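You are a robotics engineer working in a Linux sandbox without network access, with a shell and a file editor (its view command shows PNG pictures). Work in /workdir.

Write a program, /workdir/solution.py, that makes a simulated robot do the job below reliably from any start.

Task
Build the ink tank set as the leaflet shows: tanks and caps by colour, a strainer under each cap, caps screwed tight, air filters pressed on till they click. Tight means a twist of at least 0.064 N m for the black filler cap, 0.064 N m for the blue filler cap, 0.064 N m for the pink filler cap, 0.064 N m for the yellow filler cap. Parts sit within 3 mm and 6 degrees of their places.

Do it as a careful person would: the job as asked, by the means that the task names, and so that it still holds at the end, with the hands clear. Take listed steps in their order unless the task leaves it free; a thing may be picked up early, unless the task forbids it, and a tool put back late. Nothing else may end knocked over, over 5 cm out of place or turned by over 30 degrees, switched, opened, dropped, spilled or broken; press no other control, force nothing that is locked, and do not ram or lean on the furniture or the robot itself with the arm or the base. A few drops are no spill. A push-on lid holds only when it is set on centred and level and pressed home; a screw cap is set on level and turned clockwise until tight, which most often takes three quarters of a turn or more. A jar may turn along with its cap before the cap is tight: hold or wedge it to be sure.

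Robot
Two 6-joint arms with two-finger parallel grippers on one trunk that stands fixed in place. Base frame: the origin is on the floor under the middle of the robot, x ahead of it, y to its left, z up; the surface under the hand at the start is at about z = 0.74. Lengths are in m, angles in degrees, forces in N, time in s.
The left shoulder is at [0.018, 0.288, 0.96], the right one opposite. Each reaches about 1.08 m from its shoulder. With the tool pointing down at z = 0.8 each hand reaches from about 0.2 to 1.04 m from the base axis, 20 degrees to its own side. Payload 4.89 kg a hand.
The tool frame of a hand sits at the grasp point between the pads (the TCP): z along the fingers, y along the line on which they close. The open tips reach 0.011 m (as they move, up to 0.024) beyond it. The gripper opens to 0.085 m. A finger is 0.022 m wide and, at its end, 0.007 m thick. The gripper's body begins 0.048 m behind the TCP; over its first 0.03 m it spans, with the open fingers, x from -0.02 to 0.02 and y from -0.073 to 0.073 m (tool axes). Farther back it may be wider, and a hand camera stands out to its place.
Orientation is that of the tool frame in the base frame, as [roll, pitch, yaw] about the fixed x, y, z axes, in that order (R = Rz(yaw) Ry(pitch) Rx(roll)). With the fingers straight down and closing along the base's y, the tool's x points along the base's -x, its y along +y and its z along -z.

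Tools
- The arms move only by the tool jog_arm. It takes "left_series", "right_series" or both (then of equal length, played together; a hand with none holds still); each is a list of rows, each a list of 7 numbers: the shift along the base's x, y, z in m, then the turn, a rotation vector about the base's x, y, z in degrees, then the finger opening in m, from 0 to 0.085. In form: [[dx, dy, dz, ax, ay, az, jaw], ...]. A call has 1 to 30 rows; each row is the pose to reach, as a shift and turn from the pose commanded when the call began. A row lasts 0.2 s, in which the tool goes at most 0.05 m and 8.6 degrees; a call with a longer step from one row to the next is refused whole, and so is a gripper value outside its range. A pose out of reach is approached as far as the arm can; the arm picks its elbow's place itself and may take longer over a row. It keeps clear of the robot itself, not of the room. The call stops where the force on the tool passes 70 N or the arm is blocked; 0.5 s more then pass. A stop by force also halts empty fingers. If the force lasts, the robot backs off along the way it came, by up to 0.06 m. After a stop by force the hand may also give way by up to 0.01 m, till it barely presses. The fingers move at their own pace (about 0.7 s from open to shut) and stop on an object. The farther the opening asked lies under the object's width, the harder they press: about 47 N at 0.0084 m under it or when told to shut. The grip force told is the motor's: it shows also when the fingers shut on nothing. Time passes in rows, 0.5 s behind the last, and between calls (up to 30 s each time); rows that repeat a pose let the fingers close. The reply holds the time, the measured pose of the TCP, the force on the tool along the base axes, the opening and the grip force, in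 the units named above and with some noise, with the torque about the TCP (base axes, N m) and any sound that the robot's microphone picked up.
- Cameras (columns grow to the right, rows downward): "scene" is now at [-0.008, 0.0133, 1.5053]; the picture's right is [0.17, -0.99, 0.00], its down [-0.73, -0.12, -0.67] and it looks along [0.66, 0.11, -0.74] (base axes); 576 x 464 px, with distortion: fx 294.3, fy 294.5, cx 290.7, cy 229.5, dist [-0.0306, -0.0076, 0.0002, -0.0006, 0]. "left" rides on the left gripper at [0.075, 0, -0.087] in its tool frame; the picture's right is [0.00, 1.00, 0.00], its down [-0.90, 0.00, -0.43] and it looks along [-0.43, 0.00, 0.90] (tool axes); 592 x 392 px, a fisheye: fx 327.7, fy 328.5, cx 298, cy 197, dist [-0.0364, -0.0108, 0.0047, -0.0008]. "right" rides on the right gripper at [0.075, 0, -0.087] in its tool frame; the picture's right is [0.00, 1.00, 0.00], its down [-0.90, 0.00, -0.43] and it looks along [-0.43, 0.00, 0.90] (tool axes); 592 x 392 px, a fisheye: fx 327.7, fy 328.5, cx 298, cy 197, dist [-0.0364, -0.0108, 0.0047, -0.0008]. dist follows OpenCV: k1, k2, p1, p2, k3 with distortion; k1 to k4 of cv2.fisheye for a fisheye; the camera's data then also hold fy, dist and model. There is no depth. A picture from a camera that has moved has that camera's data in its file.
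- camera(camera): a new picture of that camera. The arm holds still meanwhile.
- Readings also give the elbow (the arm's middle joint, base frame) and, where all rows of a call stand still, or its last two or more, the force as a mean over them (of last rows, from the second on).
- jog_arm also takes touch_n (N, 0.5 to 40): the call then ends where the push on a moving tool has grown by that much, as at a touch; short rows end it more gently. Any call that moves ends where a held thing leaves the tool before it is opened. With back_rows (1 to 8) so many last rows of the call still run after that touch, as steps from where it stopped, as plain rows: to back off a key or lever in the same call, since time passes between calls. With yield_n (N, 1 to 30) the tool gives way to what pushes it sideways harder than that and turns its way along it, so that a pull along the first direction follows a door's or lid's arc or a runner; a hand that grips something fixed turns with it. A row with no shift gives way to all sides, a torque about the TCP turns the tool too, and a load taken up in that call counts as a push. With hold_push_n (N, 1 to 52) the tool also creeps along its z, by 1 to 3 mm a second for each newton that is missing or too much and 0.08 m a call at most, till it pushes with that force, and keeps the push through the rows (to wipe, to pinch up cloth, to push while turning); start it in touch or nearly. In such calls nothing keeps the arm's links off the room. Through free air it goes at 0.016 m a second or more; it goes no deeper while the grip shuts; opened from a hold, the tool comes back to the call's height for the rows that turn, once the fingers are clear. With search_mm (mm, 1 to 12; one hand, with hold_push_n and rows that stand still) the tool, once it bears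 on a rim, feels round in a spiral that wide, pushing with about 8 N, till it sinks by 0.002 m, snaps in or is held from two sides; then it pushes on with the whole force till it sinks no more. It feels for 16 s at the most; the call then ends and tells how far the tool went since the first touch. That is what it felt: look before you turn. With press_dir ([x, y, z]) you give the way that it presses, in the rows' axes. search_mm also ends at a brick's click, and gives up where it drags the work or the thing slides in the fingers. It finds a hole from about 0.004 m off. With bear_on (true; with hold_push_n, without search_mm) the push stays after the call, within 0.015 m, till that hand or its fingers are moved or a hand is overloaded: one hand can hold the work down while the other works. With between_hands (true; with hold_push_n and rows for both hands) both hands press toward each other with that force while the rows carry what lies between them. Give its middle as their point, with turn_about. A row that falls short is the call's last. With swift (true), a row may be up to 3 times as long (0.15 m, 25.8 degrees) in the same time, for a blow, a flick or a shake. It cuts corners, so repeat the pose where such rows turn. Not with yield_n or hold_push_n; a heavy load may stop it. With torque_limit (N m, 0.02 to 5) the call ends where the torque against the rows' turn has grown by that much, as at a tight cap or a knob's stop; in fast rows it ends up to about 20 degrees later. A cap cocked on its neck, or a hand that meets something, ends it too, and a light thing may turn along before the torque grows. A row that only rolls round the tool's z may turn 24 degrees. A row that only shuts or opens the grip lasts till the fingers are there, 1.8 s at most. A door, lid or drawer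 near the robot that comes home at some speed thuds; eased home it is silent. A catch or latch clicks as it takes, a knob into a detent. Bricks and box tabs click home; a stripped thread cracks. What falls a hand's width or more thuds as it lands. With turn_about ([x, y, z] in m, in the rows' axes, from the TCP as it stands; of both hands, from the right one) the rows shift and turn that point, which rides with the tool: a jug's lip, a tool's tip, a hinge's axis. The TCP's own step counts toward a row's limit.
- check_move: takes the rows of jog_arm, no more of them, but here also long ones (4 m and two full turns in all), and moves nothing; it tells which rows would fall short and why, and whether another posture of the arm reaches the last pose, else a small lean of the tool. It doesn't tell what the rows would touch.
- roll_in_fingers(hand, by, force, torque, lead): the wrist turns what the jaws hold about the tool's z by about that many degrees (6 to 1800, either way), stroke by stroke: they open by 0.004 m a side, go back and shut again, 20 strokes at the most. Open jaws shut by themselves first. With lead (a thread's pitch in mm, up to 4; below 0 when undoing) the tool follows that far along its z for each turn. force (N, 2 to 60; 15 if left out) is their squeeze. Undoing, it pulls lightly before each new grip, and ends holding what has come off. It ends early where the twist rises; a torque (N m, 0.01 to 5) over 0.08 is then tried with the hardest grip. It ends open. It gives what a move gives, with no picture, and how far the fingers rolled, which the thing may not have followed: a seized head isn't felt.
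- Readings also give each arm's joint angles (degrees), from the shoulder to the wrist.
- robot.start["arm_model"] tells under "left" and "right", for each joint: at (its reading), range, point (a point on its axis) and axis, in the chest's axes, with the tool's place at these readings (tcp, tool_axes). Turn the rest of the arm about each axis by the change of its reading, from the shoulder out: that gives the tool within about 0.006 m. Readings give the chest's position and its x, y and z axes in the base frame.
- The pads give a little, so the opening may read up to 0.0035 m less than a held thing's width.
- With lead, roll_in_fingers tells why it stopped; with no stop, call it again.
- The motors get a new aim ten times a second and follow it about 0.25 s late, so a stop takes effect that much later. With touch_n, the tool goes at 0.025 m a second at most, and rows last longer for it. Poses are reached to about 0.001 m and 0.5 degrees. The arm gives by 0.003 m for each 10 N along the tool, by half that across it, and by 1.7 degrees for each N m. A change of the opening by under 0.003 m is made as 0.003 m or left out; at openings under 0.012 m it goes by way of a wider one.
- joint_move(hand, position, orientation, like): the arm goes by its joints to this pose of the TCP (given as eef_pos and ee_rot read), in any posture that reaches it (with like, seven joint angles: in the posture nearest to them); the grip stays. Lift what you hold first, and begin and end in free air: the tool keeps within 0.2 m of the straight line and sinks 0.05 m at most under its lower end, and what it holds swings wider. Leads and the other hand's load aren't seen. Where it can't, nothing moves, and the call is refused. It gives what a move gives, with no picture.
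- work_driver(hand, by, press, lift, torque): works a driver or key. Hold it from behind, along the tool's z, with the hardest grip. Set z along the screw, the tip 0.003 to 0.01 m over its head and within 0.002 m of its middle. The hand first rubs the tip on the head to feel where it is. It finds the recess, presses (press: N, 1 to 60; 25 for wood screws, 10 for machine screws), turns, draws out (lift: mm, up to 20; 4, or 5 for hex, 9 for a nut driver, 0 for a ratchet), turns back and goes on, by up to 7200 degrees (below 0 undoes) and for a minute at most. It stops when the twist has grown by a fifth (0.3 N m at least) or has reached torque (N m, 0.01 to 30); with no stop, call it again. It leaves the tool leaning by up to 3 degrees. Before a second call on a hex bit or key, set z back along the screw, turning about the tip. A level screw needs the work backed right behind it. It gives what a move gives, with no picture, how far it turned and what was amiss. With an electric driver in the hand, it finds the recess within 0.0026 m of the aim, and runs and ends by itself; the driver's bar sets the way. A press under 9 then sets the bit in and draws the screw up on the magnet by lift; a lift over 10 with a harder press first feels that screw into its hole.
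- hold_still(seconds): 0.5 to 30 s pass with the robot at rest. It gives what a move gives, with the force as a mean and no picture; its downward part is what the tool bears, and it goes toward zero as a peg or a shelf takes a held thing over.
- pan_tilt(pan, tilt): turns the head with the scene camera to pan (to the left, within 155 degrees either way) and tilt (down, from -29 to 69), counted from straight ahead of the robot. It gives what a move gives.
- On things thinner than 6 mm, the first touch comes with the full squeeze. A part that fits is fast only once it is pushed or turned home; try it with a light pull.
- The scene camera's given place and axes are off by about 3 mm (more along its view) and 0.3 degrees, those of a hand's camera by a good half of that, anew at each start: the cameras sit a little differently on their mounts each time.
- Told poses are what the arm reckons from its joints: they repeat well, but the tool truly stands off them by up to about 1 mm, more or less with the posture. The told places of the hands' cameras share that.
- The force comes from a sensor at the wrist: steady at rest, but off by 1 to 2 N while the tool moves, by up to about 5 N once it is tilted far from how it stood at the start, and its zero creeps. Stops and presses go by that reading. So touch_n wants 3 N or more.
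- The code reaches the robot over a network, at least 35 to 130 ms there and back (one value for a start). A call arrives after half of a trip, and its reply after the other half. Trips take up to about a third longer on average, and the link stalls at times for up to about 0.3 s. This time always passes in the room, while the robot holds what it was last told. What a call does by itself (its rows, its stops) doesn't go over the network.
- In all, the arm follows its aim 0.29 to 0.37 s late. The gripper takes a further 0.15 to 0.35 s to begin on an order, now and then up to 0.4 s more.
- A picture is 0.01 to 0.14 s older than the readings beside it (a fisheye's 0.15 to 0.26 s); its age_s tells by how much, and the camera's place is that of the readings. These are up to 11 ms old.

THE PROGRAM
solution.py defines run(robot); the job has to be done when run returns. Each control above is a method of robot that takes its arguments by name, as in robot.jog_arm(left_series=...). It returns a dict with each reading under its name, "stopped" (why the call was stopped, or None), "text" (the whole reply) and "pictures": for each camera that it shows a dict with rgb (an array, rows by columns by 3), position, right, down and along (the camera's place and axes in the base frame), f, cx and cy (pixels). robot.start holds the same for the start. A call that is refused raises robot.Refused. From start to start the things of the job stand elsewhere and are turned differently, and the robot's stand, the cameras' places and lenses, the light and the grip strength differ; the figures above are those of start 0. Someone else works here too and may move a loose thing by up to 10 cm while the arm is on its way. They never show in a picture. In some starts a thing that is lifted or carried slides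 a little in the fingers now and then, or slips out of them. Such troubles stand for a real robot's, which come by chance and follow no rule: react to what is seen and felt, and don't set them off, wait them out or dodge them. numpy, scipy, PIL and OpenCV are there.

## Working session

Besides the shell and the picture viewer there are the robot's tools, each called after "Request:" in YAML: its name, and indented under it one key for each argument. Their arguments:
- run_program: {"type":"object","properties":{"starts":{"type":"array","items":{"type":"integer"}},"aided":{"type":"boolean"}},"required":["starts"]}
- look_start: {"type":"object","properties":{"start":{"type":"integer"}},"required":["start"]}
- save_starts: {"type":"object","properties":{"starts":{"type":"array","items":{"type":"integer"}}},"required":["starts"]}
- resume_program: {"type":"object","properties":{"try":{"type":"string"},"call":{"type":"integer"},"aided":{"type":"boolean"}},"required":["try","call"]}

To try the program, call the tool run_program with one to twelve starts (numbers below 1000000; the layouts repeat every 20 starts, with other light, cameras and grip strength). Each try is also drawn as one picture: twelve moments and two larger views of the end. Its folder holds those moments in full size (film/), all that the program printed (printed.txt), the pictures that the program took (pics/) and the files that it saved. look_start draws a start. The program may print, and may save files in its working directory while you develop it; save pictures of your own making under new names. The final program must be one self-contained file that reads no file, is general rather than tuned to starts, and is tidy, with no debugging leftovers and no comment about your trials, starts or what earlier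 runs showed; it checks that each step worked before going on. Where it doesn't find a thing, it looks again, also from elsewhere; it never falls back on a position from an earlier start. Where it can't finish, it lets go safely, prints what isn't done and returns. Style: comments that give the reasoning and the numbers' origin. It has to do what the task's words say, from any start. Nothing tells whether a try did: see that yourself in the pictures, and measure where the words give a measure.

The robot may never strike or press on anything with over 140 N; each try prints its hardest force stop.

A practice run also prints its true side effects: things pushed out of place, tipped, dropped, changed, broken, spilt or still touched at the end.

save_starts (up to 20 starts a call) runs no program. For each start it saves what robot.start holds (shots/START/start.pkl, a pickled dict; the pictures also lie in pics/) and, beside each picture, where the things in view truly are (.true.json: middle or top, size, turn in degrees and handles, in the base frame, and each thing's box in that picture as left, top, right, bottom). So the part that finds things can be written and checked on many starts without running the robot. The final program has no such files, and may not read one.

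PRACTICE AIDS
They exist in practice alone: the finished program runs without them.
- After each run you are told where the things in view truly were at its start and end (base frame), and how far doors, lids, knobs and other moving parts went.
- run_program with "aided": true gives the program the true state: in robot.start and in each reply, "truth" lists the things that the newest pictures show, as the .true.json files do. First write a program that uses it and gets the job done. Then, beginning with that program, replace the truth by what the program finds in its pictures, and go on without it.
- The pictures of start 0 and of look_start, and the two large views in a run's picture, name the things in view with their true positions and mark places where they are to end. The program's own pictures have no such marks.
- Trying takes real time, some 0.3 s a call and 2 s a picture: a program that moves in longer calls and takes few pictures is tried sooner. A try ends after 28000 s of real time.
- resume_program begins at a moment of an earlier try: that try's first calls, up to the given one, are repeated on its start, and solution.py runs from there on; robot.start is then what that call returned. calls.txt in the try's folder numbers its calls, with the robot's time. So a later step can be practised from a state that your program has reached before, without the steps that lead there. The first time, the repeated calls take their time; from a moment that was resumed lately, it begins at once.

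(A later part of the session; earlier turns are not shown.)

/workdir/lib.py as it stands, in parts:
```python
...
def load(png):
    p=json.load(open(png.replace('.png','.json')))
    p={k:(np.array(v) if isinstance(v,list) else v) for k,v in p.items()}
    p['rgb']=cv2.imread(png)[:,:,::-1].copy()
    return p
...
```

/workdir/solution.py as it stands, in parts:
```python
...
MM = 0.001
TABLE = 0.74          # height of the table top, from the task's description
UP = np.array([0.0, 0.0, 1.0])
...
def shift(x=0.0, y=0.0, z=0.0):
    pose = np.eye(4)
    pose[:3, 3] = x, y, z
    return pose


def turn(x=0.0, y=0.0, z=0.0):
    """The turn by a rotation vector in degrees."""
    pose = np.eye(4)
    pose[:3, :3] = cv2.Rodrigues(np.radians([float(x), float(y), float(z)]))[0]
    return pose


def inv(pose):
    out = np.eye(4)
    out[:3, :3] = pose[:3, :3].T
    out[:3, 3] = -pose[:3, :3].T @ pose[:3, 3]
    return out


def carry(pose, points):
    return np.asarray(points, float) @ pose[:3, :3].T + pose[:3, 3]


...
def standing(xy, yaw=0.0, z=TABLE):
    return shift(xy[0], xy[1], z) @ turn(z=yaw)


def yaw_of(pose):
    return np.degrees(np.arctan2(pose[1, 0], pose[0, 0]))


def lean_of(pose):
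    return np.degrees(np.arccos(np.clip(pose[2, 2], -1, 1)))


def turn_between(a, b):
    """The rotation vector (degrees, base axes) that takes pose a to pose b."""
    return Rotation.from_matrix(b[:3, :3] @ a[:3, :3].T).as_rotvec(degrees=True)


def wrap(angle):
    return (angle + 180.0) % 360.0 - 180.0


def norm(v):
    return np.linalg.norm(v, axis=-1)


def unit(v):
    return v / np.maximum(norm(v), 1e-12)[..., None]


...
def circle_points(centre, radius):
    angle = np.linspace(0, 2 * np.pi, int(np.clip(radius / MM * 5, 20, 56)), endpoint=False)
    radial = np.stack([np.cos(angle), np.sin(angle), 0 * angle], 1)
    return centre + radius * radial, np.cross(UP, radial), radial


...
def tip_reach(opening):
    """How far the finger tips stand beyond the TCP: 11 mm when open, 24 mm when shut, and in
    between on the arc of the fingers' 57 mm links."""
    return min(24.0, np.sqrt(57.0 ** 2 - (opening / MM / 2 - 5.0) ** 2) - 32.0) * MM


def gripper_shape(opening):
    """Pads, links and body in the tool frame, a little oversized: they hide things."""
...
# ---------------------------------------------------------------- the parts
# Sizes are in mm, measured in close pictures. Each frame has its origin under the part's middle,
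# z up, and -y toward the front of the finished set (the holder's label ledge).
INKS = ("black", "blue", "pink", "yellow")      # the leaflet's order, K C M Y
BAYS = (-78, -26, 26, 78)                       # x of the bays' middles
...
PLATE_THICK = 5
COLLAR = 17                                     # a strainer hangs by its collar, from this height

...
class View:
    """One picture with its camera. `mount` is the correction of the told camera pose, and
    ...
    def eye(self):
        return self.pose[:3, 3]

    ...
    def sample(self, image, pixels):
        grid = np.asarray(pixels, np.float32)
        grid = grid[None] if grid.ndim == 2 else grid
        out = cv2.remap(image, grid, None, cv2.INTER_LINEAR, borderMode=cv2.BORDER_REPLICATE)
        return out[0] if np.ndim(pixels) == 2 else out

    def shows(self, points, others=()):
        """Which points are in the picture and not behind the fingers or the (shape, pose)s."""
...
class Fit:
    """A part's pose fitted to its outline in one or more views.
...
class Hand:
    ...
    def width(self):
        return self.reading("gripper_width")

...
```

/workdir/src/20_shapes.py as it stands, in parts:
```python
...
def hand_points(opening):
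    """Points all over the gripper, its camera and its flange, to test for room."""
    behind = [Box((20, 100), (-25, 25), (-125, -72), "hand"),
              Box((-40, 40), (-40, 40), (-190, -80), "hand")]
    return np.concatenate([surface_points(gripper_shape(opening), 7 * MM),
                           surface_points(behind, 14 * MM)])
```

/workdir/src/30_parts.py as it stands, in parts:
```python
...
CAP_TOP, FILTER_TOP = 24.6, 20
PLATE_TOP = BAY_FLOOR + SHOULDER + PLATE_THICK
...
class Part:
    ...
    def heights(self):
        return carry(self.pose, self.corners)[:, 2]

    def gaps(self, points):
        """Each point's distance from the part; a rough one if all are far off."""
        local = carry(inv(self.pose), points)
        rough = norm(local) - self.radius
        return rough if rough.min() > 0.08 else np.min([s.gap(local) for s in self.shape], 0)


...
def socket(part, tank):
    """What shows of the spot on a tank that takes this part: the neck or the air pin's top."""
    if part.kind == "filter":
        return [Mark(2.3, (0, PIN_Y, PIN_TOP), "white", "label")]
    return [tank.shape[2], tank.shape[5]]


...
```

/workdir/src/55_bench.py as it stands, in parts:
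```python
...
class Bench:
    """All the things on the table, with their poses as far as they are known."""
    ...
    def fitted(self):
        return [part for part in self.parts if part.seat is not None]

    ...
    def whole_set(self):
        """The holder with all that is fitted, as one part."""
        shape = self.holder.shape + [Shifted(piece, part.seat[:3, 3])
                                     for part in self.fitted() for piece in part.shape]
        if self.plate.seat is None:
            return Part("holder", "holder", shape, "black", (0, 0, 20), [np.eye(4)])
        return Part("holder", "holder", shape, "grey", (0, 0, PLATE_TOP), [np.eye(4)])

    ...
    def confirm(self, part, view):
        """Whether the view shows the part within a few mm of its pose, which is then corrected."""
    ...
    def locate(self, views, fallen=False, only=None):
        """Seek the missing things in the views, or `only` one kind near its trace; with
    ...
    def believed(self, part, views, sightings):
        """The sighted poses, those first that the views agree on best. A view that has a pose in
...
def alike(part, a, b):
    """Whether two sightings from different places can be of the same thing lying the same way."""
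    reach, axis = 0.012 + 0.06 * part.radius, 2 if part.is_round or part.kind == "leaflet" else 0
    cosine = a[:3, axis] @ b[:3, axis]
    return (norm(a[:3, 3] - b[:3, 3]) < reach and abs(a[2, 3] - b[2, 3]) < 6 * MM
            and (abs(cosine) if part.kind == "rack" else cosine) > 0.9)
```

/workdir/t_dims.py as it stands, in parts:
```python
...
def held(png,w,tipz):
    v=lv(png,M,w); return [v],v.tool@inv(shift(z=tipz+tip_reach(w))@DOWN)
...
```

```bash
cd /workdir && cat > src/60_hand.py <<'EOF'


# ---------------------------------------------------------------- moving a hand

DOWN = np.diag([-1.0, 1.0, -1.0, 1.0])     # the tool pointing down, its camera toward the robot
OPEN = 0.085
GIVE = np.array([0.15, 0.15, 0.3]) * MM    # how far the arm gives for each newton


class Setback(Exception):
    """A step didn't work. The part in work is looked at afresh and tried again."""


def tool_at(point, yaw=0.0, pitch=0.0):
    """A tool pose; `pitch` swings the fingers forward, away from the camera's side."""
    return shift(*point) @ turn(z=yaw) @ turn(y=-pitch) @ DOWN


def tool_yaw(tool):
    return np.degrees(np.arctan2(-tool[0, 1], tool[1, 1]))


def tool_lean(tool):
    return 180 - lean_of(tool)


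def raised(pose, height):
    return shift(z=height) @ pose


def at_height(pose, z):
    return raised(pose, z - pose[2, 3])


class Hand:
    """One arm with its gripper and camera. The arm's sizes are those of robot.start["arm_model"]:
    links of 0.425 and 0.392 m, a wrist 0.133 m to the side, 0.1 m out and 0.242 m to the TCP.

    `aim` is the commanded pose, `load` the part in the fingers and `held` its pose in the tool."""

    def __init__(self, robot, name, readings):
        self.robot, self.name, self.readings = robot, name, readings
        self.side = 1 if name == "left" else -1
        self.base = np.array([0.06, 0.42 * self.side, 0.96])
        self.home = tool_at([0.47, 0.6 * self.side, 1.08])     # out of the other arm's way
        self.aim, self.jaw = self.pose, OPEN
        self.mount = self.load = self.held = None
        self.sounds = []

    def reading(self, key):
        return self.readings[f"{self.name}_{key}"]

    @property
    def pose(self):
        pose = shift(*self.reading("eef_pos"))
        pose[:3, :3] = Rotation.from_euler("xyz", self.reading("ee_rot"), degrees=True).as_matrix()
        return pose

    @property
    def force(self):
        return np.array(self.reading("contact_force"))

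    @property
    def grips_something(self):
        return self.reading("gripper_width") > self.jaw + 1.5 * MM and self.reading("grasp_force") > 5

    def call(self, tool, **arguments):
        reply = getattr(self.robot, tool)(**arguments)
        self.readings.update(reply)
        if reply.get("heard"):
            self.sounds.append(str(reply["heard"]))
        return reply

    def heading(self, tool):
        """The direction in which the arm points when the tool has this pose."""
        x, y, _ = carry(tool, [0, 0, -0.242]) - self.base
        return np.degrees(np.arctan2(y, x) + self.side * np.arcsin(min(0.133 / np.hypot(x, y), 1)))

    def roll(self, tool):
        """The last joint's angle, which has to stay within 175 degrees."""
        return wrap(tool_yaw(tool) - self.heading(tool))

    def wrist(self, tool):
        """The middles of the wrist's joints, from the tool to the forearm's end."""
        heading = np.radians(self.heading(tool))
        sideways = np.array([-np.sin(heading), np.cos(heading), 0])
        last = carry(tool, [0, 0, -0.242])
        middle = last - 0.1 * unit(np.cross(tool[:3, 2], sideways))
        return np.array([last, middle, middle - sideways * ((middle - self.base) @ sideways)])

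    def stretch(self, tool):
        """How far the arm is stretched beyond 0.803 m, at which the elbow is still well bent."""
        return norm(self.wrist(tool)[2] - self.base) - 0.803

    def reaches(self, tool):
        """Within reach, and not so far across that it would meet the other arm at rest."""
        return (-0.55 < self.stretch(tool) <= 0 and abs(self.roll(tool)) < 168
                and tool[1, 3] * self.side > -0.28)

    def path(self, start, goal, pace=0.045):
        """The poses of the rows from start to goal, turning the way that the last joint allows."""
        yaws = tool_yaw(start), tool_yaw(goal)
        swing = self.roll(goal) - self.roll(start) + wrap(self.heading(goal) - self.heading(start))
        tilts = [turn_between(DOWN, turn(z=-yaw) @ pose) for yaw, pose in zip(yaws, (start, goal))]
        way = goal[:3, 3] - start[:3, 3]
        count = int(max(norm(way) / pace, np.hypot(swing, norm(tilts[1] - tilts[0])) / 8)) + 1
        return [shift(*start[:3, 3] + way * s) @ turn(z=yaws[0] + swing * s)
                @ turn(*tilts[0] + (tilts[1] - tilts[0]) * s) @ DOWN
                for s in np.arange(1, count + 1) / count]

    def follow(self, poses, **options):
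        """Play poses as rows, in calls short enough to turn less than half a turn each. Returns
        why the hand was stopped, if it was."""
        for first in range(0, len(poses), 21):
            chunk = poses[first:first + 21]
            rows = [[*map(float, pose[:3, 3] - self.aim[:3, 3]),
                     *map(float, turn_between(self.aim, pose)), float(self.jaw)] for pose in chunk]
            stopped = self.call("jog_arm", **{self.name + "_series": rows}, **options)["stopped"]
            if not stopped:
                self.reckon(chunk[-1])
                continue
            if "row's line" in stopped:
                self.reckon(min(chunk, key=lambda pose: norm(pose[:3, 3] - self.pose[:3, 3])))
            else:
                self.aim = self.pose
            return stopped
        return None

    def reckon(self, expected):
        """Rows count from the commanded pose, which isn't told. The joints move in steps of about
        1 mm or 0.5 degrees, so a smaller miss says little about it; a larger one is believed."""
        give = np.where(np.abs(self.force) > 3, self.force, 0) * GIVE
        miss = self.pose[:3, 3] - give - expected[:3, 3]
        twist = turn_between(expected, self.pose)
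        self.aim = turn(*twist * np.where(np.abs(twist) > 0.8, 1, 0.2)) @ expected
        self.aim[:3, 3] = expected[:3, 3] + miss * np.where(np.abs(miss) > 1.2 * MM, 1, 0.2)

    def move(self, *goals, pace=0.045, rest=0, **options):
        poses = [self.aim]
        for goal in goals:
            poses += self.path(poses[-1], goal, pace)
        return self.follow(poses[1:] + poses[-1:] * rest, **options)

    def go(self, *goals, **options):
        """A move that must arrive, with its load."""
        stopped = self.move(*goals, **options)
        if self.load and not self.grips_something:
            raise Setback(f"the {self.load.name} slipped out of the fingers")
        if stopped or norm(self.pose[:3, 3] - goals[-1][:3, 3]) > 8 * MM:
            raise Setback(f"the {self.name} hand didn't get there: {stopped or 'out of reach'}")

    def set_jaw(self, opening):
        """A push that is still commanded is taken back first, or the freed hand would sink."""
        self.jaw = float(np.clip(opening, 0, OPEN))
        self.follow([self.aim] * 3)

    def ease(self):
        """Take back a push that is still commanded, or the hand would sink once it lets go."""
        self.move(raised(self.aim, max(self.force[2], 0) * GIVE[2]))

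    def twist(self):
        """The mean torque about the vertical, above 0 against a clockwise turn."""
        self.call("hold_still", seconds=1.0)
        return self.reading("ft_torque")[2]

    def look(self):
        picture = self.call("camera", camera=self.name)["pictures"][self.name]
        return View(picture, self.mount, [(gripper_shape(self.reading("gripper_width")), self.pose)])
EOF
python3 - <<'EOF'
p='/workdir/src/60_hand.py'
s=open(p).read()
s=s.replace('''        """A push that is still commanded is taken back first, or the freed hand would sink."""
''','')
open(p,'w').write(s)
EOF
cat > src/70_plans.py <<'EOF'


# ---------------------------------------------------------------- planning grips and ways

CLEAR = TABLE + 0.128      # 11 mm over the tallest thing but the leaflet: a cap not yet screwed down
ROOM = -2.5 * MM           # the least room for the hand, whose model is oversized
STEEPEST = 58              # degrees that the tool may lean before the wrist comes near the things

Grip = namedtuple("Grip", "hand tool width")       # `tool` is the tool's pose in the part's frame


def open_for(width):
    return width + 12 * MM


def lowest_tip(tool, width):
    return carry(tool, [[x, 0, tip_reach(width)] for x in (-0.011, 0.011)])[:, 2].min()


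def grips_on(part, hand, pitches):
    """The grips that close level across the part's axis, with the tips off what it lies on."""
    way = part.way
    floor = part.heights.min() if part.is_round else TABLE
    for yaw, pitch in itertools.product(range(0, 360, 15 if part.is_round else 90), pitches):
        width = way.widths[yaw % 180 != 0] * MM
        if open_for(width) > OPEN:
            continue
        tool = part.pose @ tool_at([0, 0, way.grip * MM], yaw, pitch) \
            @ shift(z=way.bite * MM - tip_reach(width))
        if abs(tool[2, 1]) < 0.12 and tool_lean(tool) < STEEPEST:
            tool = raised(tool, max(0, floor + 1.8 * MM - lowest_tip(tool, width)))
            yield Grip(hand, inv(part.pose) @ tool, width)


def over(part, tool, width):
    """The tool pose raised until the tips are 10 mm above the part."""
    return raised(tool, part.heights.max() + 10 * MM - lowest_tip(tool, width))


def room_for(bench, hand, tool, width, *but):
    """How near the open hand and its wrist (joints of 60 mm radius) come to other things."""
    points = carry(tool, hand_points(round(open_for(width), 3)))
    if not hand.reaches(tool) or points[:, 2].min() < TABLE + ROOM:
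        return -np.inf
    return min(bench.gaps(points, *but).min(), bench.gaps(hand.wrist(tool), *but).min() - 0.06)


def ranked_grips(bench, part, grips):
    """The grips that can be made, best first: with 8 mm of room, little lean and little roll."""
    ranked = []
    for grip in grips:
        tool = part.pose @ grip.tool
        if grip.hand.reaches(over(part, tool, grip.width)):
            room = room_for(bench, grip.hand, tool, grip.width, part)
            if room > ROOM:
                ranked.append((-min(room / MM, 8) + tool_lean(tool) / 8
                               + abs(grip.hand.roll(tool)) / 60, grip))
    return [grip for _, grip in sorted(ranked, key=lambda r: r[0])]


def free_spots(bench, part, near):
    """Spots among those where things have stood that have room round them, best first."""
    stood = np.array(bench.seen_at)
    grid = np.stack(np.meshgrid(*[np.arange(low, high, 0.02) for low, high
                                  in zip(stood.min(0), stood.max(0))]), -1).reshape(-1, 2)
    grid = grid[Delaunay(stood).find_simplex(grid) >= 0]
    reach = norm(part.corners[:, :2]).max()
    room = bench.gaps(np.c_[grid, np.full(len(grid), TABLE + 3 * MM)], part) - reach
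    cost = 0.15 * norm(grid - near[:2]) - np.minimum(room, 0.06)
    return [grid[k] for k in np.argsort(cost) if room[k] > 15 * MM]


def aloft(hand, tool):
    """The pose raised until hand and load pass over all things, and drawn back into reach."""
    low = lowest_tip(tool, hand.jaw)
    if hand.load:
        low = min(low, carry(tool @ hand.held, hand.load.corners)[:, 2].min())
    tool = raised(tool, max(0, CLEAR - low))
    while hand.stretch(tool) > 0:
        tool = shift(*unit((hand.base - tool[:3, 3])[:2]) * 3 * MM) @ tool
    return tool


def route(bench, hand, goal):
    """The poses from above the hand to above the goal, drawn toward the robot as far as it takes
    to keep off the leaflet, which is too tall to pass over."""
    def room(tool):
        if bench.leaflet.pose is None:
            return np.inf
        points = carry(tool, hand_points(OPEN)[::5])
        if hand.load:
            points = np.r_[points, carry(tool @ hand.held, hand.load.corners)]
        return bench.leaflet.gaps(points).min()

    start, end = aloft(hand, hand.aim), aloft(hand, goal)
    wanted = min(0.04, room(start), room(end)) - 5 * MM
    for back in (0, 0.04, 0.08, 0.12, 0.18, 0.24):
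        stops = [start, shift(-back) @ start, shift(-back) @ end, end] if back else [start, end]
        poses = [aloft(hand, pose) for a, b in zip(stops, stops[1:]) for pose in hand.path(a, b)]
        if min(map(room, poses)) > wanted:
            break
    return [start] + poses
EOF
cat > src/80_handling.py <<'EOF'


# ---------------------------------------------------------------- finding, taking, setting down

# Tool places (x, y, z) and pitches from which the hand cameras together see the whole table.
FAR, NEAR = (0.73, 1.10, -21), (0.56, 1.06, -10)
IN_FINGERS = (3, 0.3, 3, 0.5, 8, 0.5)      # how a part can slide between the pads (mm, degrees)


class Handler:
    """Moves things about with either hand, one at a time."""

    def __init__(self, robot):
        self.robot, self.bench = robot, Bench()
        readings = dict(robot.start)
        self.left, self.right = self.hands = [Hand(robot, name, readings) for name in ("left", "right")]
        self.reference = None

    def travel(self, hand, goal):
        """Go up, across over all things, and down by feel. The other arm gets out of the way."""
        for other in self.hands:
            if other is not hand and norm(other.aim[:3, 3] - other.home[:3, 3]) > 0.1:
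                other.go(*route(self.bench, other, other.home))
        poses = route(self.bench, hand, goal)
        if norm(poses[-1][:3, 3] - goal[:3, 3]) < 2 * MM:
            hand.go(*poses, rest=2)
        else:
            hand.go(*poses)
            hand.go(goal, pace=0.005, touch_n=6, rest=1)

    def look(self, hand):
        """A picture, with which the part in the fingers is checked and its slide measured."""
        view = hand.look()
        if hand.load:
            fit = self.fit_in_fingers(hand, view, hand.held)
            slide = fit.pose, self.reference
            if fit.score < 0.35:
                raise Setback(f"the {hand.load.name} doesn't sit in the fingers as it did")
            now = inv(hand.pose) @ fit.pose
            moved = norm(view.pixels(carry(fit.pose, hand.load.corners))
                         - view.pixels(carry(hand.pose @ self.reference, hand.load.corners)))
            if np.median(moved) > 2.5:
                hand.held = now @ inv(self.reference) @ hand.held
                self.reference = now
            view.cover.append((hand.load.shape, hand.pose @ hand.held))
        return view

    @staticmethod
    def fit_in_fingers(hand, view, held):
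        across = abs(held[1, 1]) > 0.7      # whether the jaws close along the part's y or its x
        freedom = np.array(IN_FINGERS)[[0, 1, 2, 3, 4, 5] if across else [1, 0, 2, 4, 3, 5]]
        return Fit([view], hand.load.shape, hand.pose @ held, freedom, (12, 8, 5, 3, 2, 2))

    def survey(self, afresh=False):
        """Picture the whole table and seek all that is missing; `afresh`, all that is loose too."""
        views = []
        for hand, y, (x, z, pitch) in ((self.left, 0.55, FAR), (self.left, 0.55, NEAR),
                                       (self.right, -0.25, NEAR), (self.right, -0.25, FAR),
                                       (self.left, 0.12, NEAR), (self.left, 0.12, FAR)):
            if not hand.load:
                hand.jaw = OPEN
            self.travel(hand, tool_at([x, y, z], 0, pitch))
            views.append(self.look(hand))
            if hand is self.right and len(views) == 3 and self.bench.leaflet.pose is None:
                views.append(View(self.robot.camera(camera="scene")["pictures"]["scene"]))
        if afresh:
            for part in self.bench.known(self.bench.leaflet, self.bench.stand, *self.bench.fitted()):
                self.bench.put(part, None)
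        self.bench.locate(views, fallen=afresh)

    def find(self, part):
        """Look for a part round its trace from three sides, and then all over the table."""
        if part.trace is not None:
            hand = next((hand for hand in self.hands if hand.load),
                        self.left if part.trace[1] > -0.05 else self.right)
            views = []
            for swing in (0, 70, -70):
                spot = tool_at([*part.trace[:2], 1.0])
                tool = tool_at(spot[:3, 3], hand.heading(spot) + swing, -15)
                if not hand.load:
                    hand.jaw = OPEN
                self.travel(hand, aloft(hand, tool))
                views.append(self.look(hand))
                self.bench.locate(views, fallen=True, only=part)
                if part.pose is not None:
                    return
        self.survey(afresh=True)
        if part.pose is None:
            raise Setback(f"the {part.name} can't be found")

    def sight(self, part, view):
        """Correct a part's pose by a close picture. It must be within 12 mm of where it was."""
        before = part.pose
        if self.bench.confirm(part, view):
            return
        self.bench.put(part, None)
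        self.bench.locate([view], fallen=True, only=part)
        if part.pose is None or not alike(part, before, part.pose):
            raise Setback(f"the {part.name} isn't where it was")

    def calibrate(self, hand):
        """Find how the camera sits on its mount. Rolling the wrist over the holder moves no other
        joint, so whatever the three pictures disagree on comes from the mount."""
        holder, views = self.bench.holder, []
        centre = aloft(hand, tool_at(holder.pose[:3, 3]))
        for roll in (-100, 0, 100):
            self.travel(hand, tool_at(centre[:3, 3], hand.heading(centre) + roll))
            views.append(hand.look())
            self.sight(holder, views[-1])
        fit = Fit(views, self.bench.whole_set().shape, holder.pose, (6, 6, 0.5, 0.1, 0.1, 3),
                  others=self.bench.others(holder, *self.bench.fitted()),
                  mount_freedom=(1.7, 1.7, 2.5, 0.2, 0.2, 0.2))
        if fit.score < 0.4:
            raise Setback("the camera couldn't be calibrated")
        hand.mount = fit.mount
        self.bench.put(holder, fit.pose)

    def pick(self, part, grip):
        """Look at the part from just above, take it, and note how it sits in the fingers."""
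        hand, bench = grip.hand, self.bench
        hand.jaw = open_for(grip.width)
        self.travel(hand, over(part, part.pose @ grip.tool, grip.width))
        before = part.pose
        self.sight(part, hand.look())
        if part.is_round and abs(before[2, 2]) > 0.9:
            bench.put(part, shift(*part.trace - before[:3, 3]) @ before)
        tool = part.pose @ grip.tool
        if room_for(bench, hand, tool, grip.width, part) < ROOM:
            raise Setback(f"the {part.name} needs another grip")
        hand.go(over(part, tool, grip.width))
        hand.go(tool, pace=0.004, touch_n=5)
        hand.set_jaw(grip.width - part.way.squeeze * MM)
        if not hand.grips_something or abs(hand.reading("gripper_width") - grip.width) > 3.5 * MM:
            raise Setback(f"the fingers didn't close on the {part.name}")
        # It still stands on its support, which fixes the one thing that a picture tells badly.
        view = hand.look()
        bench.confirm(part, view)
        if part.is_round and part.upright:
            part.pose = standing(part.trace, tool_yaw(hand.pose), part.trace[2])
        hand.load, hand.held, bench.carried = part, inv(hand.pose) @ part.pose, part
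        self.reference = inv(hand.pose) @ self.fit_in_fingers(hand, view, hand.held).pose
        lifted = over(part, tool, grip.width)
        bench.put(part, None)
        hand.go(lifted, pace=0.012)

    def let_go(self, hand):
        """Open the fingers by 5 mm a side and rise clear of everything."""
        if hand.load:
            self.bench.put(hand.load, hand.pose @ hand.held)
        hand.load = self.bench.carried = None
        hand.set_jaw(hand.reading("gripper_width") + 10 * MM)
        top = aloft(hand, hand.aim)
        hand.go(raised(hand.aim, min(0.025, top[2, 3] - hand.aim[2, 3])), top, pace=0.025)

    def places_for(self, part, hand, held, width, near):
        """Free poses on the table in which a hand can leave the part as nearly upright as the
        tool's lean allows, within easy reach of the left hand."""
        for rest in [np.eye(4)] + part.rests[:0:-1]:
            if tool_lean(rest @ inv(held)) > STEEPEST or lean_of(rest) > 135:
                continue
            for spot in free_spots(self.bench, part, near):
                down = tool_at([*spot, CLEAR])
                if not self.left.reaches(shift(0.03) @ down) or spot[1] < -0.15:
                    continue
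                for swing in (0, 180, 90, -90):
                    pose = standing(spot, hand.heading(down) + swing - tool_yaw(rest @ inv(held))) @ rest
                    body = carry(pose, part.corners)
                    if room_for(self.bench, hand, pose @ inv(held), width, part) > 2 * MM \
                            and self.bench.gaps(body, part).min() > 15 * MM:
                        yield pose
                        break

    def set_down(self, hand):
        """Leave the load on a spot that a picture shows to be bare table."""
        part, taken = hand.load, []
        width = hand.reading("gripper_width")
        for pose in self.places_for(part, hand, hand.held, width, self.bench.holder.trace):
            if any(norm(pose[:3, 3] - spot) < 0.06 for spot in taken):
                continue
            self.travel(hand, aloft(hand, pose @ inv(hand.held)))
            view = self.look(hand)
            ring = np.concatenate([circle_points(pose[:3, 3], radius)[0]
                                   for radius in np.arange(5 * MM, part.radius + 0.015, 5 * MM)])
            ring[:, 2] = TABLE
            pixels = view.pixels(ring[view.shows(ring, self.bench.others())])
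            if len(pixels) and view.sample(view.colours["table"], pixels).mean() < 0.9:
                taken.append(pose[:3, 3])
                continue
            tool = pose @ inv(hand.held)
            self.travel(hand, raised(tool, 8 * MM))
            hand.move(raised(tool, -6 * MM), pace=0.001, touch_n=4)
            hand.ease()
            self.let_go(hand)
            self.bench.put(part, pose)
            return
        raise Setback(f"there is no free spot for the {part.name}")

    def relocate(self, part):
        """Bring a part that is out of reach, hemmed in or fallen to where it can be taken well.
        A fallen part is gripped aslant, so that the hand's swing to the other side rights it."""
        pitches = (0, -20, 20, -35, 35) if part.upright else (-45, 45, -55, 55, -35, 35, -135, 135)
        grips = [grip for hand in self.hands for grip in grips_on(part, hand, pitches)]
        for grip in ranked_grips(self.bench, part, grips):
            places = self.places_for(part, grip.hand, inv(grip.tool), grip.width, part.trace)
            if next(places, None) is not None:
                self.pick(part, grip)
                self.set_down(grip.hand)
                return
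        self.bench.put(part, None)
        raise Setback(f"no hand can get at the {part.name}")
EOF
cat > src/90_job.py <<'EOF'


# ---------------------------------------------------------------- the job

TRIES = 8           # for each part
THREAD = 3 * MM     # a cap sinks by this much a turn, and runs down in two turns
SNUG = 0.09         # N m: the 0.064 asked for, and more than the sensor's noise on top
TIGHT = 0.14        # N m: the twist aimed at; the pads slip on a cap at about 0.24


def pecks():
    """Offsets on a triangular grid of unit step, the nearest first."""
    grid = [np.array([i + j / 2, j * np.sqrt(3) / 2]) for i in range(-3, 4) for j in range(-3, 4)]
    return sorted((p for p in grid if norm(p) < 2.1), key=lambda p: round(norm(p), 3))


class Job(Handler):
    """Builds the set in the leaflet's order."""

    def steps(self):
        """For each step: the parts that would do, and the bay (None for the plate)."""
        bench = self.bench
        yield from (([tank], bay) for bay, tank in enumerate(bench.tanks))
        yield [bench.plate], None
        yield from ((bench.strainers, bay) for bay in range(4))
        yield from (([cap], bay) for bay, cap in enumerate(bench.caps))
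        yield from ((bench.filters, bay) for bay in range(4))

    def build(self):
        steps = list(self.steps())
        try:
            self.persist(self.survey)
            while steps:
                self.install(*steps[0])
                steps.pop(0)
        except Setback as setback:
            print("Stopped:", setback)
            for parts, bay in steps:
                print("Not done:", parts[0].name, "" if bay is None else f"in the {INKS[bay]} bay")
        self.withdraw()

    def persist(self, action):
        """Repeat an action until it works, freeing the hands after each setback."""
        for attempt in range(TRIES):
            try:
                if attempt:
                    self.free_hands()
                return action()
            except (Setback, self.robot.Refused) as setback:
                reason = str(setback)
                print("Again, since", reason)
        raise Setback(reason)

    def free_hands(self):
        """Set down what is still held and rise. What has slipped out has to be found anew."""
        for hand in self.hands:
            part = hand.load
            if part and hand.grips_something:
                self.set_down(hand)
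            elif part or aloft(hand, hand.aim)[2, 3] > hand.aim[2, 3] + 2 * MM:
                self.let_go(hand)
                if part:
                    self.bench.put(part, None)

    def withdraw(self):
        try:
            self.persist(self.free_hands)
        except Setback as setback:
            print("Not done: letting go, since", setback)
        for hand in self.hands:
            hand.move(*route(self.bench, hand, hand.home))

    def install(self, parts, bay):
        """Fit one of the parts. What a try has achieved is kept for the next."""
        before = self.bench.fitted()

        def attempt():
            if self.bench.holder.pose is None:
                self.find(self.bench.holder)
            x = 0 if bay is None else BAYS[bay]
            seat = shift(x * MM, *np.array(parts[0].way.seat) * MM)
            hand = self.hand_for(seat)
            if hand.mount is None:
                self.calibrate(hand)
            part = next((p for p in parts if p.seat is not None and p not in before), None)
            if part is None:
                part = self.fetch(hand, [p for p in parts if p.seat is None], seat)
                self.insert(hand, part, seat, bay)
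            else:
                self.inspect(hand, part)
            if part.kind in ("plate", "cap", "filter"):
                {"plate": self.press_plate, "cap": self.screw, "filter": self.click}[part.kind](hand, part)
            self.inspect(hand, part)

        self.persist(attempt)

    def hand_for(self, seat):
        spot = carry(self.bench.holder.pose, seat[:3, 3])
        for hand in self.hands:
            if hand.stretch(tool_at([*spot[:2], CLEAR + 0.02])) < 0 and spot[1] * hand.side > -0.25:
                return hand
        raise Setback("the holder is out of reach")

    def fetch(self, hand, parts, seat):
        """Take whichever of the parts is easiest, from straight above and across its y."""
        bench = self.bench
        for _ in range(4):
            known = [part for part in parts if part.pose is not None]
            known.sort(key=lambda part: norm(part.trace - hand.base))
            if not known:
                self.find(parts[0])
                continue
            for part in known:
                grips = [grip for grip in grips_on(part, hand, [0]) if part.upright
                         and (part.is_round or abs(grip.tool[1, 1]) > 0.9 and room_for(
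                             bench, hand, raised(bench.holder.pose @ seat @ grip.tool, 0.02),
                             grip.width, part, bench.holder, *bench.fitted()) > ROOM)]
                for grip in ranked_grips(bench, part, grips)[:1]:
                    self.pick(part, grip)
                    return part
            self.relocate(known[0])
        raise Setback(f"the {parts[0].name} can't be brought into reach")

    def along_row(self, hand, point):
        """The tool pose at a point of the holder's frame with the jaws closing along the row,
        if possible with the camera at the front, away from the leaflet."""
        tools = [self.bench.holder.pose @ tool_at(point, yaw) for yaw in (90, -90)]
        return max(tools, key=lambda tool: (abs(hand.roll(tool)) < 120) - abs(hand.roll(tool)) / 1e3)

    def view_set(self, hand, tool_of, aside):
        """Look at the set from beside `tool_of()`, and follow it if it has been moved."""
        holder = self.bench.holder
        for _ in range(3):
            self.travel(hand, aloft(hand, tool_of() @ shift(*np.array(aside) * MM)))
            view = self.look(hand)
            try:
                self.sight(holder, view)
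                return view
            except Setback:
                if holder.pose is None:
                    self.find(holder)
        raise Setback("the holder can't be made out")

    def insert(self, hand, part, seat, bay):
        """Lower the held part into its place. If it lands on the rim it is lifted and tried a
        little to the side: sliding it would drag the tank, which is loose in its bay."""
        bench, way = self.bench, part.way
        spin = np.eye(4)
        if part.is_round:
            spin = turn(z=tool_yaw(self.along_row(hand, seat[:3, 3])) - yaw_of(bench.holder.pose))

        def goal():
            return raised(bench.holder.pose @ seat @ spin, way.rest * MM) @ inv(hand.held)

        view = self.view_set(hand, goal, way.aside)
        if part.is_round:
            tank = bench.tanks[bay]
            fit = Fit([view], socket(part, tank), tank.pose, (2, 2, 0.01, 0, 0, 0), (5, 3, 2, 2),
                      bench.others(tank))
            if fit.score > 0.5 and fit.count > 8:
                seat = shift(*fit.step[:2] * MM) @ seat
        self.travel(hand, raised(goal(), (way.entry + 6) * MM))
        for offset in pecks():
            target = shift(*offset * way.play * MM) @ goal()
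            start = raised(target, (way.entry + 3) * MM)
            hand.go(at_height(hand.aim, start[2, 3]), start, pace=0.01)
            hand.move(raised(target, -5 * MM), pace=0.0012, touch_n=4)
            if not hand.grips_something:
                raise Setback(f"the {part.name} slipped out of the fingers")
            if hand.pose[2, 3] < target[2, 3] + 2.8 * MM:
                break
        else:
            raise Setback(f"the {part.name} doesn't go in")
        if part.is_round:
            seat = shift(*carry(inv(bench.holder.pose) @ hand.pose, hand.held[:3, 3])[:2], seat[2, 3])
        hand.ease()
        part.seat = seat
        hand.sounds.clear()
        self.let_go(hand)
        bench.put(bench.holder, bench.holder.pose)

    def inspect(self, hand, part):
        """See that the part is in its place; if not, it has to be found and fitted anew."""
        bench = self.bench
        view = self.view_set(hand, lambda: self.along_row(hand, part.seat[:3, 3]), (-20, 0))
        shape = part.shape[:1] if part.kind == "strainer" else part.shape
        fit = Fit([view], shape, part.pose, (2, 2, 2, 1, 1, 0 if part.is_round else 1),
                  others=bench.others(part))
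        if fit.score < 0.4 or norm(fit.step[:3]) > 4 + part.way.rest:
            part.seat = None
            bench.put(part, None)
            raise Setback(f"the {part.name} isn't seen in its place")

    def feel(self, hand, point, pushes=()):
        """Touch a point of the holder's frame with the shut finger tips, and push with each force
        until something snaps. Returns how much too high it is."""
        tool = raised(self.along_row(hand, point), tip_reach(0))
        hand.jaw = 0.0
        self.travel(hand, raised(tool, 12 * MM))
        if not hand.move(raised(tool, -4 * MM), pace=0.001, touch_n=4):
            raise Setback("there was nothing to touch")
        for push in pushes:
            if not any("snap" in sound for sound in hand.sounds):
                hand.follow([hand.aim] * 5, hold_push_n=push)
        height = hand.pose[2, 3] - tool[2, 3]
        hand.go(aloft(hand, hand.aim))
        return height

    def press_plate(self, hand, plate):
        """The plate may hang on a neck: a light push between the outer necks drops it home."""
        for x in (-52, 52):
            if self.feel(hand, np.array([x, 4, PLATE_TOP]) * MM, [12]) > 2.5 * MM:
                raise Setback("the cover plate doesn't go down")

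    def click(self, hand, part):
        """Push the filter on, no harder than it takes; such fits need up to 45 N."""
        top = part.seat[:3, 3] + UP * FILTER_TOP * MM
        self.feel(hand, top, (18, 28, 38, 50))
        if not any("snap" in sound for sound in hand.sounds):
            raise Setback("the air filter didn't click")

    def screw(self, hand, cap):
        """Turn the cap clockwise, stroke by stroke, until it is tight. The push of 8 N keeps it
        in its thread and gives the holder the friction on the table not to turn along."""
        way, width = cap.way, cap.way.widths[0] * MM
        axis = carry(self.bench.holder.pose, cap.seat[:3, 3])
        axis[2] += THREAD + (way.grip - way.bite) * MM + tip_reach(width)
        heading = hand.heading(tool_at(axis))
        hand.jaw = open_for(width)
        self.travel(hand, tool_at(axis, heading + 160))
        for _ in range(7):
            hand.go(tool_at(axis, heading + 160))
            zero = hand.twist()
            hand.set_jaw(width - way.squeeze * MM)
            if not hand.grips_something:
                raise Setback(f"the fingers didn't close on the {cap.name}")
            tight = self.stroke(hand, zero)
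            hand.ease()
            hand.set_jaw(open_for(width))
            if tight:
                break
        hand.go(aloft(hand, hand.aim))
        if not tight:
            raise Setback(f"the {cap.name} doesn't get tight")
        if self.feel(hand, cap.seat[:3, 3] + UP * CAP_TOP * MM) > 2 * MM:
            raise Setback(f"the {cap.name} is stiff but not down")

    @staticmethod
    def stroke(hand, zero):
        """Turn as far as the wrist goes. Where the twist rises, go on in small steps and measure
        it at rest. Returns whether the cap is tight."""
        def twisted(angle, **options):
            goal = hand.aim @ turn(z=angle)
            return hand.move(goal, **options)

        while hand.roll(hand.aim) > -110:
            stopped = twisted(min(140, hand.roll(hand.aim) + 115), hold_push_n=8, torque_limit=0.08)
            twist = hand.twist() - zero
            if stopped or twist > 0.05:
                for _ in range(8):
                    if twist > TIGHT or hand.roll(hand.aim) < -162:
                        break
                    twisted(4, hold_push_n=12)
                    twist = hand.twist() - zero
                if twist > SNUG:
                    return True
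        return False


def run(robot):
    Job(robot).build()
EOF
cat > trace.py <<'EOF'


# ======================= development tracing (not part of the final program)
import sys as _sys, time as _time, traceback as _tb
np.set_printoptions(precision=2,suppress=True,linewidth=200)
def P3(p): return 'None' if p is None else '(%.1f %.1f %.1f) y%.1f l%.1f'%(*(p[:3,3]*1000),yaw_of(p),lean_of(p))
def T3(p): return '(%.1f %.1f %.1f) y%.1f l%.1f'%(*(p[:3,3]*1000),tool_yaw(p),tool_lean(p))
def _who(skip=2):
    f=_sys._getframe(skip); n=[]
    while f and len(n)<3:
        c=f.f_code.co_name
        if c not in('follow','move','go','_call','_fit','w','<lambda>','<listcomp>','attempt','persist','install','build','run','<module>'): n.append(c)
        if c=='run': break
        f=f.f_back
    return '<'.join(n)
_N=[0]; _c0=Hand.call
def _call(self,tool,**a):
    r=_c0(self,tool,**a); _N[0]+=1
    opt={k:v for k,v in a.items() if not k.endswith('series')}
    extra=[l[:150] for l in r['text'].split('\n') if not l.startswith(('left_','right_','chest','head','clock','left joints','right joints','truth')) and l.strip()]
    if tool=='camera': print('  #%d t%.0f %s cam %s'%(_N[0],r['clock'],self.name[0],_who()))
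    else: print('  #%d t%.0f %s %s n%d %s -> %s F%s Tz%.3f w%.1f/%.1f g%.0f %s'%(_N[0],r['clock'],self.name[0],_who(),len(a.get(self.name+'_series',[])),opt or '',T3(self.pose),self.force,self.reading('ft_torque')[2],self.reading('gripper_width')*1000,self.jaw*1000,self.reading('grasp_force'),extra or ''))
    return r
Hand.call=_call
_f0=Fit.__init__
def _fit(self,*a,**k):
    _f0(self,*a,**k); w=_who()
    if not w.startswith('search'): print('    fit',w,'%.2f/%d'%(self.score,self.count),self.step,P3(self.pose))
Fit.__init__=_fit
def _wrap(cls,name,after=None):
    f=getattr(cls,name)
    def w(self,*a,**k):
        print('>>',name,[getattr(x,'name',None) or (x[0].name if isinstance(x,list) and hasattr(x[0],'name') else x if isinstance(x,int) else '') for x in a],'cpu %.0f'%_time.process_time())
        r=f(self,*a,**k)
        if after: after(self,r,*a,**k)
        return r
    setattr(cls,name,w)
def _loc(self,r,views,fallen=False,only=None):
    for p in ([only] if only else self.parts): print('    at',p.name,P3(p.pose))
_wrap(Bench,'locate',_loc)
_wrap(Handler,'calibrate',lambda s,r,h:print('    mount',np.r_[h.mount[:3,3]*1000,turn_between(np.eye(4),h.mount)]))
_wrap(Handler,'pick',lambda s,r,p,g:print('    held',P3(g.hand.held),'ref',P3(s.reference)))
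_wrap(Job,'feel',lambda s,r,*a:print('    height %.1f'%(r*1000)))
for _n in('survey','find','set_down','relocate'): _wrap(Handler,_n)
for _n in('install','insert','inspect','screw','free_hands'): _wrap(Job,_n)
_r0=run
def run(robot):
    t0=_time.time()
    try: _r0(robot)
    finally: print('END real %.0f cpu %.0f calls %d'%(_time.time()-t0,_time.process_time(),_N[0]))
EOF
cat > mk.sh <<'EOF'
#!/bin/sh
cd /workdir && cat src/*.py trace.py > solution.py && python3 -m pyflakes solution.py 2>/dev/null; python3 -c "import ast;ast.parse(open('/workdir/solution.py').read())" && wc -l solution.py
EOF
chmod +x mk.sh && ./mk.sh
```

```text
1681 solution.py
```

Request:
run_program:
  starts: [0]

```text
start 0: the program crashed; ended at 6 s after 3 calls; force stops 0; side effects: none; picture: runs/011_start0/film.png
truly, at the start (base frame, m): tank holder middle [0.678, 0.155, 0.754], turned -84.0 degrees; black ink tank middle [0.63, 0.548, 0.786], turned 97.0 degrees; ink strainer middle [0.781, -0.078, 0.752], turned 9.0 degrees; blue ink tank middle [0.606, 0.433, 0.786], turned 88.0 degrees; ink strainer middle [0.73, -0.121, 0.752], turned 31.0 degrees; pink ink tank middle [0.796, 0.602, 0.786], turned 67.0 degrees; ink strainer middle [0.692, -0.19, 0.752], turned 135.0 degrees; yellow ink tank middle [0.694, 0.378, 0.786], turned 11.0 degrees; ink strainer middle [0.646, -0.17, 0.752], turned -168.0 degrees; tank cover plate middle [0.814, 0.429, 0.754], turned -97.0 degrees; black filler cap middle [0.658, 0.007, 0.752], turned 28.0 degrees; air filter middle [0.787, 0.068, 0.75], turned -91.0 degrees; blue filler cap middle [0.601, -0.275, 0.752], turned -45.0 degrees; air filter middle [0.809, 0.007, 0.75], turned 83.0 degrees; pink filler cap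 middle [0.562, 0.015, 0.752], turned -165.0 degrees; air filter middle [0.653, -0.07, 0.75], turned 175.0 degrees
truly, at the end (base frame, m): tank holder middle [0.678, 0.155, 0.754], turned -84.0 degrees; black ink tank middle [0.63, 0.548, 0.786], turned 97.0 degrees; ink strainer middle [0.781, -0.078, 0.752], turned 9.0 degrees; blue ink tank middle [0.606, 0.433, 0.786], turned 88.0 degrees; ink strainer middle [0.73, -0.121, 0.752], turned 31.0 degrees; pink ink tank middle [0.796, 0.602, 0.786], turned 67.0 degrees; ink strainer middle [0.692, -0.19, 0.752], turned 135.0 degrees; yellow ink tank middle [0.694, 0.378, 0.786], turned 11.0 degrees; ink strainer middle [0.646, -0.17, 0.752], turned -168.0 degrees; tank cover plate middle [0.814, 0.429, 0.754], turned -97.0 degrees; black filler cap middle [0.658, 0.007, 0.752], turned 28.0 degrees; air filter middle [0.787, 0.068, 0.75], turned -91.0 degrees; blue filler cap middle [0.601, -0.275, 0.752], turned -45.0 degrees; air filter middle [0.809, 0.007, 0.75], turned 83.0 degrees; pink filler cap middle [0.562, 0.015, 0.752], turned -165.0 degrees; air filter middle [0.653, -0.07, 0.75], turned 175.0 degrees
>> survey [] cpu 0
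  #1 t3 r travel<survey n9  -> (469.8 -599.5 1080.2) y-0.1 l0.2 F[ 0.1  0.6 -1.1] Tz0.010 w85.1/85.0 g0 
  #2 t6 l travel<survey n14  -> (729.2 549.9 1099.9) y-0.1 l21.0 F[-0.8 -0.3  0.5] Tz0.000 w85.1/85.0 g0 
END real 5 cpu 0 calls 3
Traceback (most recent call last):
  File "solution.py", line 1680, in run
    try: _r0(robot)
         ~~~^^^^^^^
  File "solution.py", line 1631, in run
    Job(robot).build()
    ~~~~~~~~~~~~~~~~^^
  File "solution.py", line 1392, in build
    self.persist(self.survey)
    ~~~~~~~~~~~~^^^^^^^^^^^^^
  File "solution.py", line 1408, in persist
    return action()
  File "solution.py", line 1665, in w
    r=f(self,*a,**k)
  File "solution.py", line 1213, in survey
    views.append(self.look(hand))
                 ~~~~~~~~~^^^^^^
  File "solution.py", line 1183, in look
    view = hand.look()
  File "solution.py", line 1047, in look
    picture = self.call("camera", camera=self.name)["pictures"][self.name]
              ~~~~~~~~~^^^^^^^^^^^^^^^^^^^^^^^^^^^^
  File "solution.py", line 1652, in _call
    if tool=='camera': print('  #%d t%.0f %s cam %s'%(_N[0],r['clock'],self.name[0],_who()))
                                                            ~^^^^^^^^^
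KeyError: 'clock'
```

```bash
cd /workdir && sed -i "s/print('  #%d t%.0f %s cam %s'%(_N\[0\],r\['clock'\],self.name\[0\],_who()))/print('  #%d %s cam %s'%(_N[0],self.name[0],_who()))/" trace.py && ./mk.sh && wc -l src/*.py
```

```text
1681 solution.py
   73 src/10_geometry.py
  195 src/20_shapes.py
  142 src/30_parts.py
  225 src/40_views.py
  123 src/50_search.py
  123 src/55_bench.py
  167 src/60_hand.py
  102 src/70_plans.py
  210 src/80_handling.py
  271 src/90_job.py
 1631 total
```

Request:
run_program:
  starts: [0]

```text
start 0: the program ran to its end; ended at 1312 s after 657 calls; force stops 0; side effects: none; picture: runs/012_start0/film.png
truly, at the start (base frame, m): tank holder middle [0.678, 0.155, 0.754], turned -84.0 degrees; black ink tank middle [0.63, 0.548, 0.786], turned 97.0 degrees; ink strainer middle [0.781, -0.078, 0.752], turned 9.0 degrees; blue ink tank middle [0.606, 0.433, 0.786], turned 88.0 degrees; ink strainer middle [0.73, -0.121, 0.752], turned 31.0 degrees; pink ink tank middle [0.796, 0.602, 0.786], turned 67.0 degrees; ink strainer middle [0.692, -0.19, 0.752], turned 135.0 degrees; yellow ink tank middle [0.694, 0.378, 0.786], turned 11.0 degrees; ink strainer middle [0.646, -0.17, 0.752], turned -168.0 degrees; tank cover plate middle [0.814, 0.429, 0.754], turned -97.0 degrees; black filler cap middle [0.658, 0.007, 0.752], turned 28.0 degrees; air filter middle [0.787, 0.068, 0.75], turned -91.0 degrees; blue filler cap middle [0.601, -0.275, 0.752], turned -45.0 degrees; air filter middle [0.809, 0.007, 0.75], turned 83.0 degrees; pink filler cap middle [0.562, 0.015, 0.752], turned -165.0 degrees; air filter middle [0.653, -0.07, 0.75], turned 175.0 degrees
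truly, at the end (base frame, m): tank holder middle [0.676, 0.156, 0.754], turned -84.0 degrees; black ink tank middle [0.678, 0.234, 0.794], turned -84.0 degrees; blue ink tank middle [0.683, 0.183, 0.794], turned -84.0 degrees; pink ink tank middle [0.688, 0.131, 0.794], turned -84.0 degrees; yellow ink tank middle [0.693, 0.079, 0.794], turned -84.0 degrees; tank cover plate middle [0.686, 0.157, 0.82], turned -84.0 degrees; black filler cap middle [0.667, 0.233, 0.838], turned 108.0 degrees; air filter middle [0.701, 0.185, 0.834], turned -39.0 degrees; blue filler cap middle [0.672, 0.182, 0.838], turned 6.0 degrees; air filter middle [0.706, 0.133, 0.834], turned 104.0 degrees; pink filler cap middle [0.677, 0.13, 0.838], turned -130.0 degrees; air filter middle [0.695, 0.236, 0.834], turned -148.0 degrees; yellow filler cap middle [0.682, 0.078, 0.838], turned -20.0 degrees; air filter middle [0.711, 0.081, 0.834], turned -130.0 degrees
1 l0.0
  #640 t1283 l travel<insert n2  -> (710.2 79.5 899.4) y6.0 l0.3 F[ 0.1  0.  -0.1] Tz-0.010 w17.3/10.2 g28 
  #641 t1285 l travel<insert n8 {'touch_n': 6} -> (710.5 79.2 868.7) y6.0 l0.3 F[-0.4  0.3  0.1] Tz0.010 w17.3/10.2 g28 
  #642 t1286 l insert n2  -> (710.3 79.3 865.7) y6.0 l0.3 F[-1.   0.5  0.3] Tz-0.010 w17.3/10.2 g28 
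  #643 t1289 l insert n12 {'touch_n': 4} -> (710.8 79.4 856.7) y5.7 l0.4 F[-0.7  0.1  1.3] Tz-0.010 w17.3/10.2 g28 ["stopped in row 12 (left hand): the force on the tool changed by as much as was asked; the commanded pose now lies on the row's line, as far along as t"]
  #644 t1290 l ease<insert n1  -> (710.8 79.4 856.7) y5.7 l0.4 F[-1.  -0.1  0.8] Tz-0.020 w17.3/10.2 g28 
  #645 t1292 l set_jaw<let_go<insert n3  -> (710.8 79.4 856.7) y5.7 l0.4 F[-0.9 -0.4  0.2] Tz-0.010 w27.2/27.3 g0 
  #646 t1294 l let_go<insert n3  -> (710.2 79.3 891.8) y5.7 l0.4 F[ 0.   0.5 -0.5] Tz-0.030 w27.2/27.3 g0 
>> feel ['left', '', ''] cpu 56
  #647 t1295 l travel<feel<click n2  -> (710.6 81.5 892.3) y5.7 l0.3 F[ 0.   0.6 -0.1] Tz-0.030 w0.0/0.0 g36 
  #648 t1297 l travel<feel<click n4 {'touch_n': 6} -> (710.7 81.0 880.0) y5.7 l0.3 F[0.  0.3 0.3] Tz0.010 w0.0/0.0 g35 
  #649 t1301 l feel<click n17 {'touch_n': 4} -> (711.0 80.8 869.4) y5.7 l0.3 F[-0.3 -0.2  1.2] Tz0.000 w0.0/0.0 g37 ["stopped in row 16 (left hand): the force on the tool changed by as much as was asked; the commanded pose now lies on the row's line, as far along as t"]
  #650 t1302 l feel<click n5 {'hold_push_n': 18} -> (711.4 80.9 868.8) y5.7 l0.4 F[-1.1  0.6 17.1] Tz0.010 w0.0/0.0 g37 
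  #651 t1304 l feel<click n5 {'hold_push_n': 28} -> (711.8 80.9 867.5) y5.7 l0.5 F[-3.7  1.8 29.2] Tz0.000 w0.0/0.0 g37 ['heard: snap']
  #652 t1305 l feel<click n1  -> (710.6 81.3 886.0) y5.7 l0.3 F[-0.6 -0.3  0.3] Tz-0.020 w0.0/0.0 g36 
    height -0.5
>> inspect ['left', 'air filter'] cpu 56
  #653 t1307 l travel<view_set<inspect n4  -> (730.8 83.6 892.4) y6.0 l0.3 F[-0.4 -0.1  0.7] Tz-0.010 w0.0/0.0 g36 
  #654 l cam look<look<view_set
    fit confirm<sight<view_set 0.73/1205 [ 0.44 -0.15 -0.02 -0.32 -0.1  -0.05] (684.3 157.2 740.0) y-84.2 l0.3
    fit inspect 0.87/75 [-0.58 -0.96 -0.37 -0.04 -0.04  0.  ] (709.6 81.1 823.6) y-84.2 l0.1
>> free_hands [] cpu 57
  #655 t1311 l withdraw n15  -> (469.9 599.8 1080.2) y0.2 l0.3 F[ 0.4  0.5 -0.1] Tz0.000 w0.0/0.0 g35 
  #656 t1312 r withdraw n2  -> (469.8 -599.6 1080.1) y-0.1 l0.2 F[-0.2 -1.   0.1] Tz0.010 w28.1/27.6 g0 
END real 1686 cpu 57 calls 656
```

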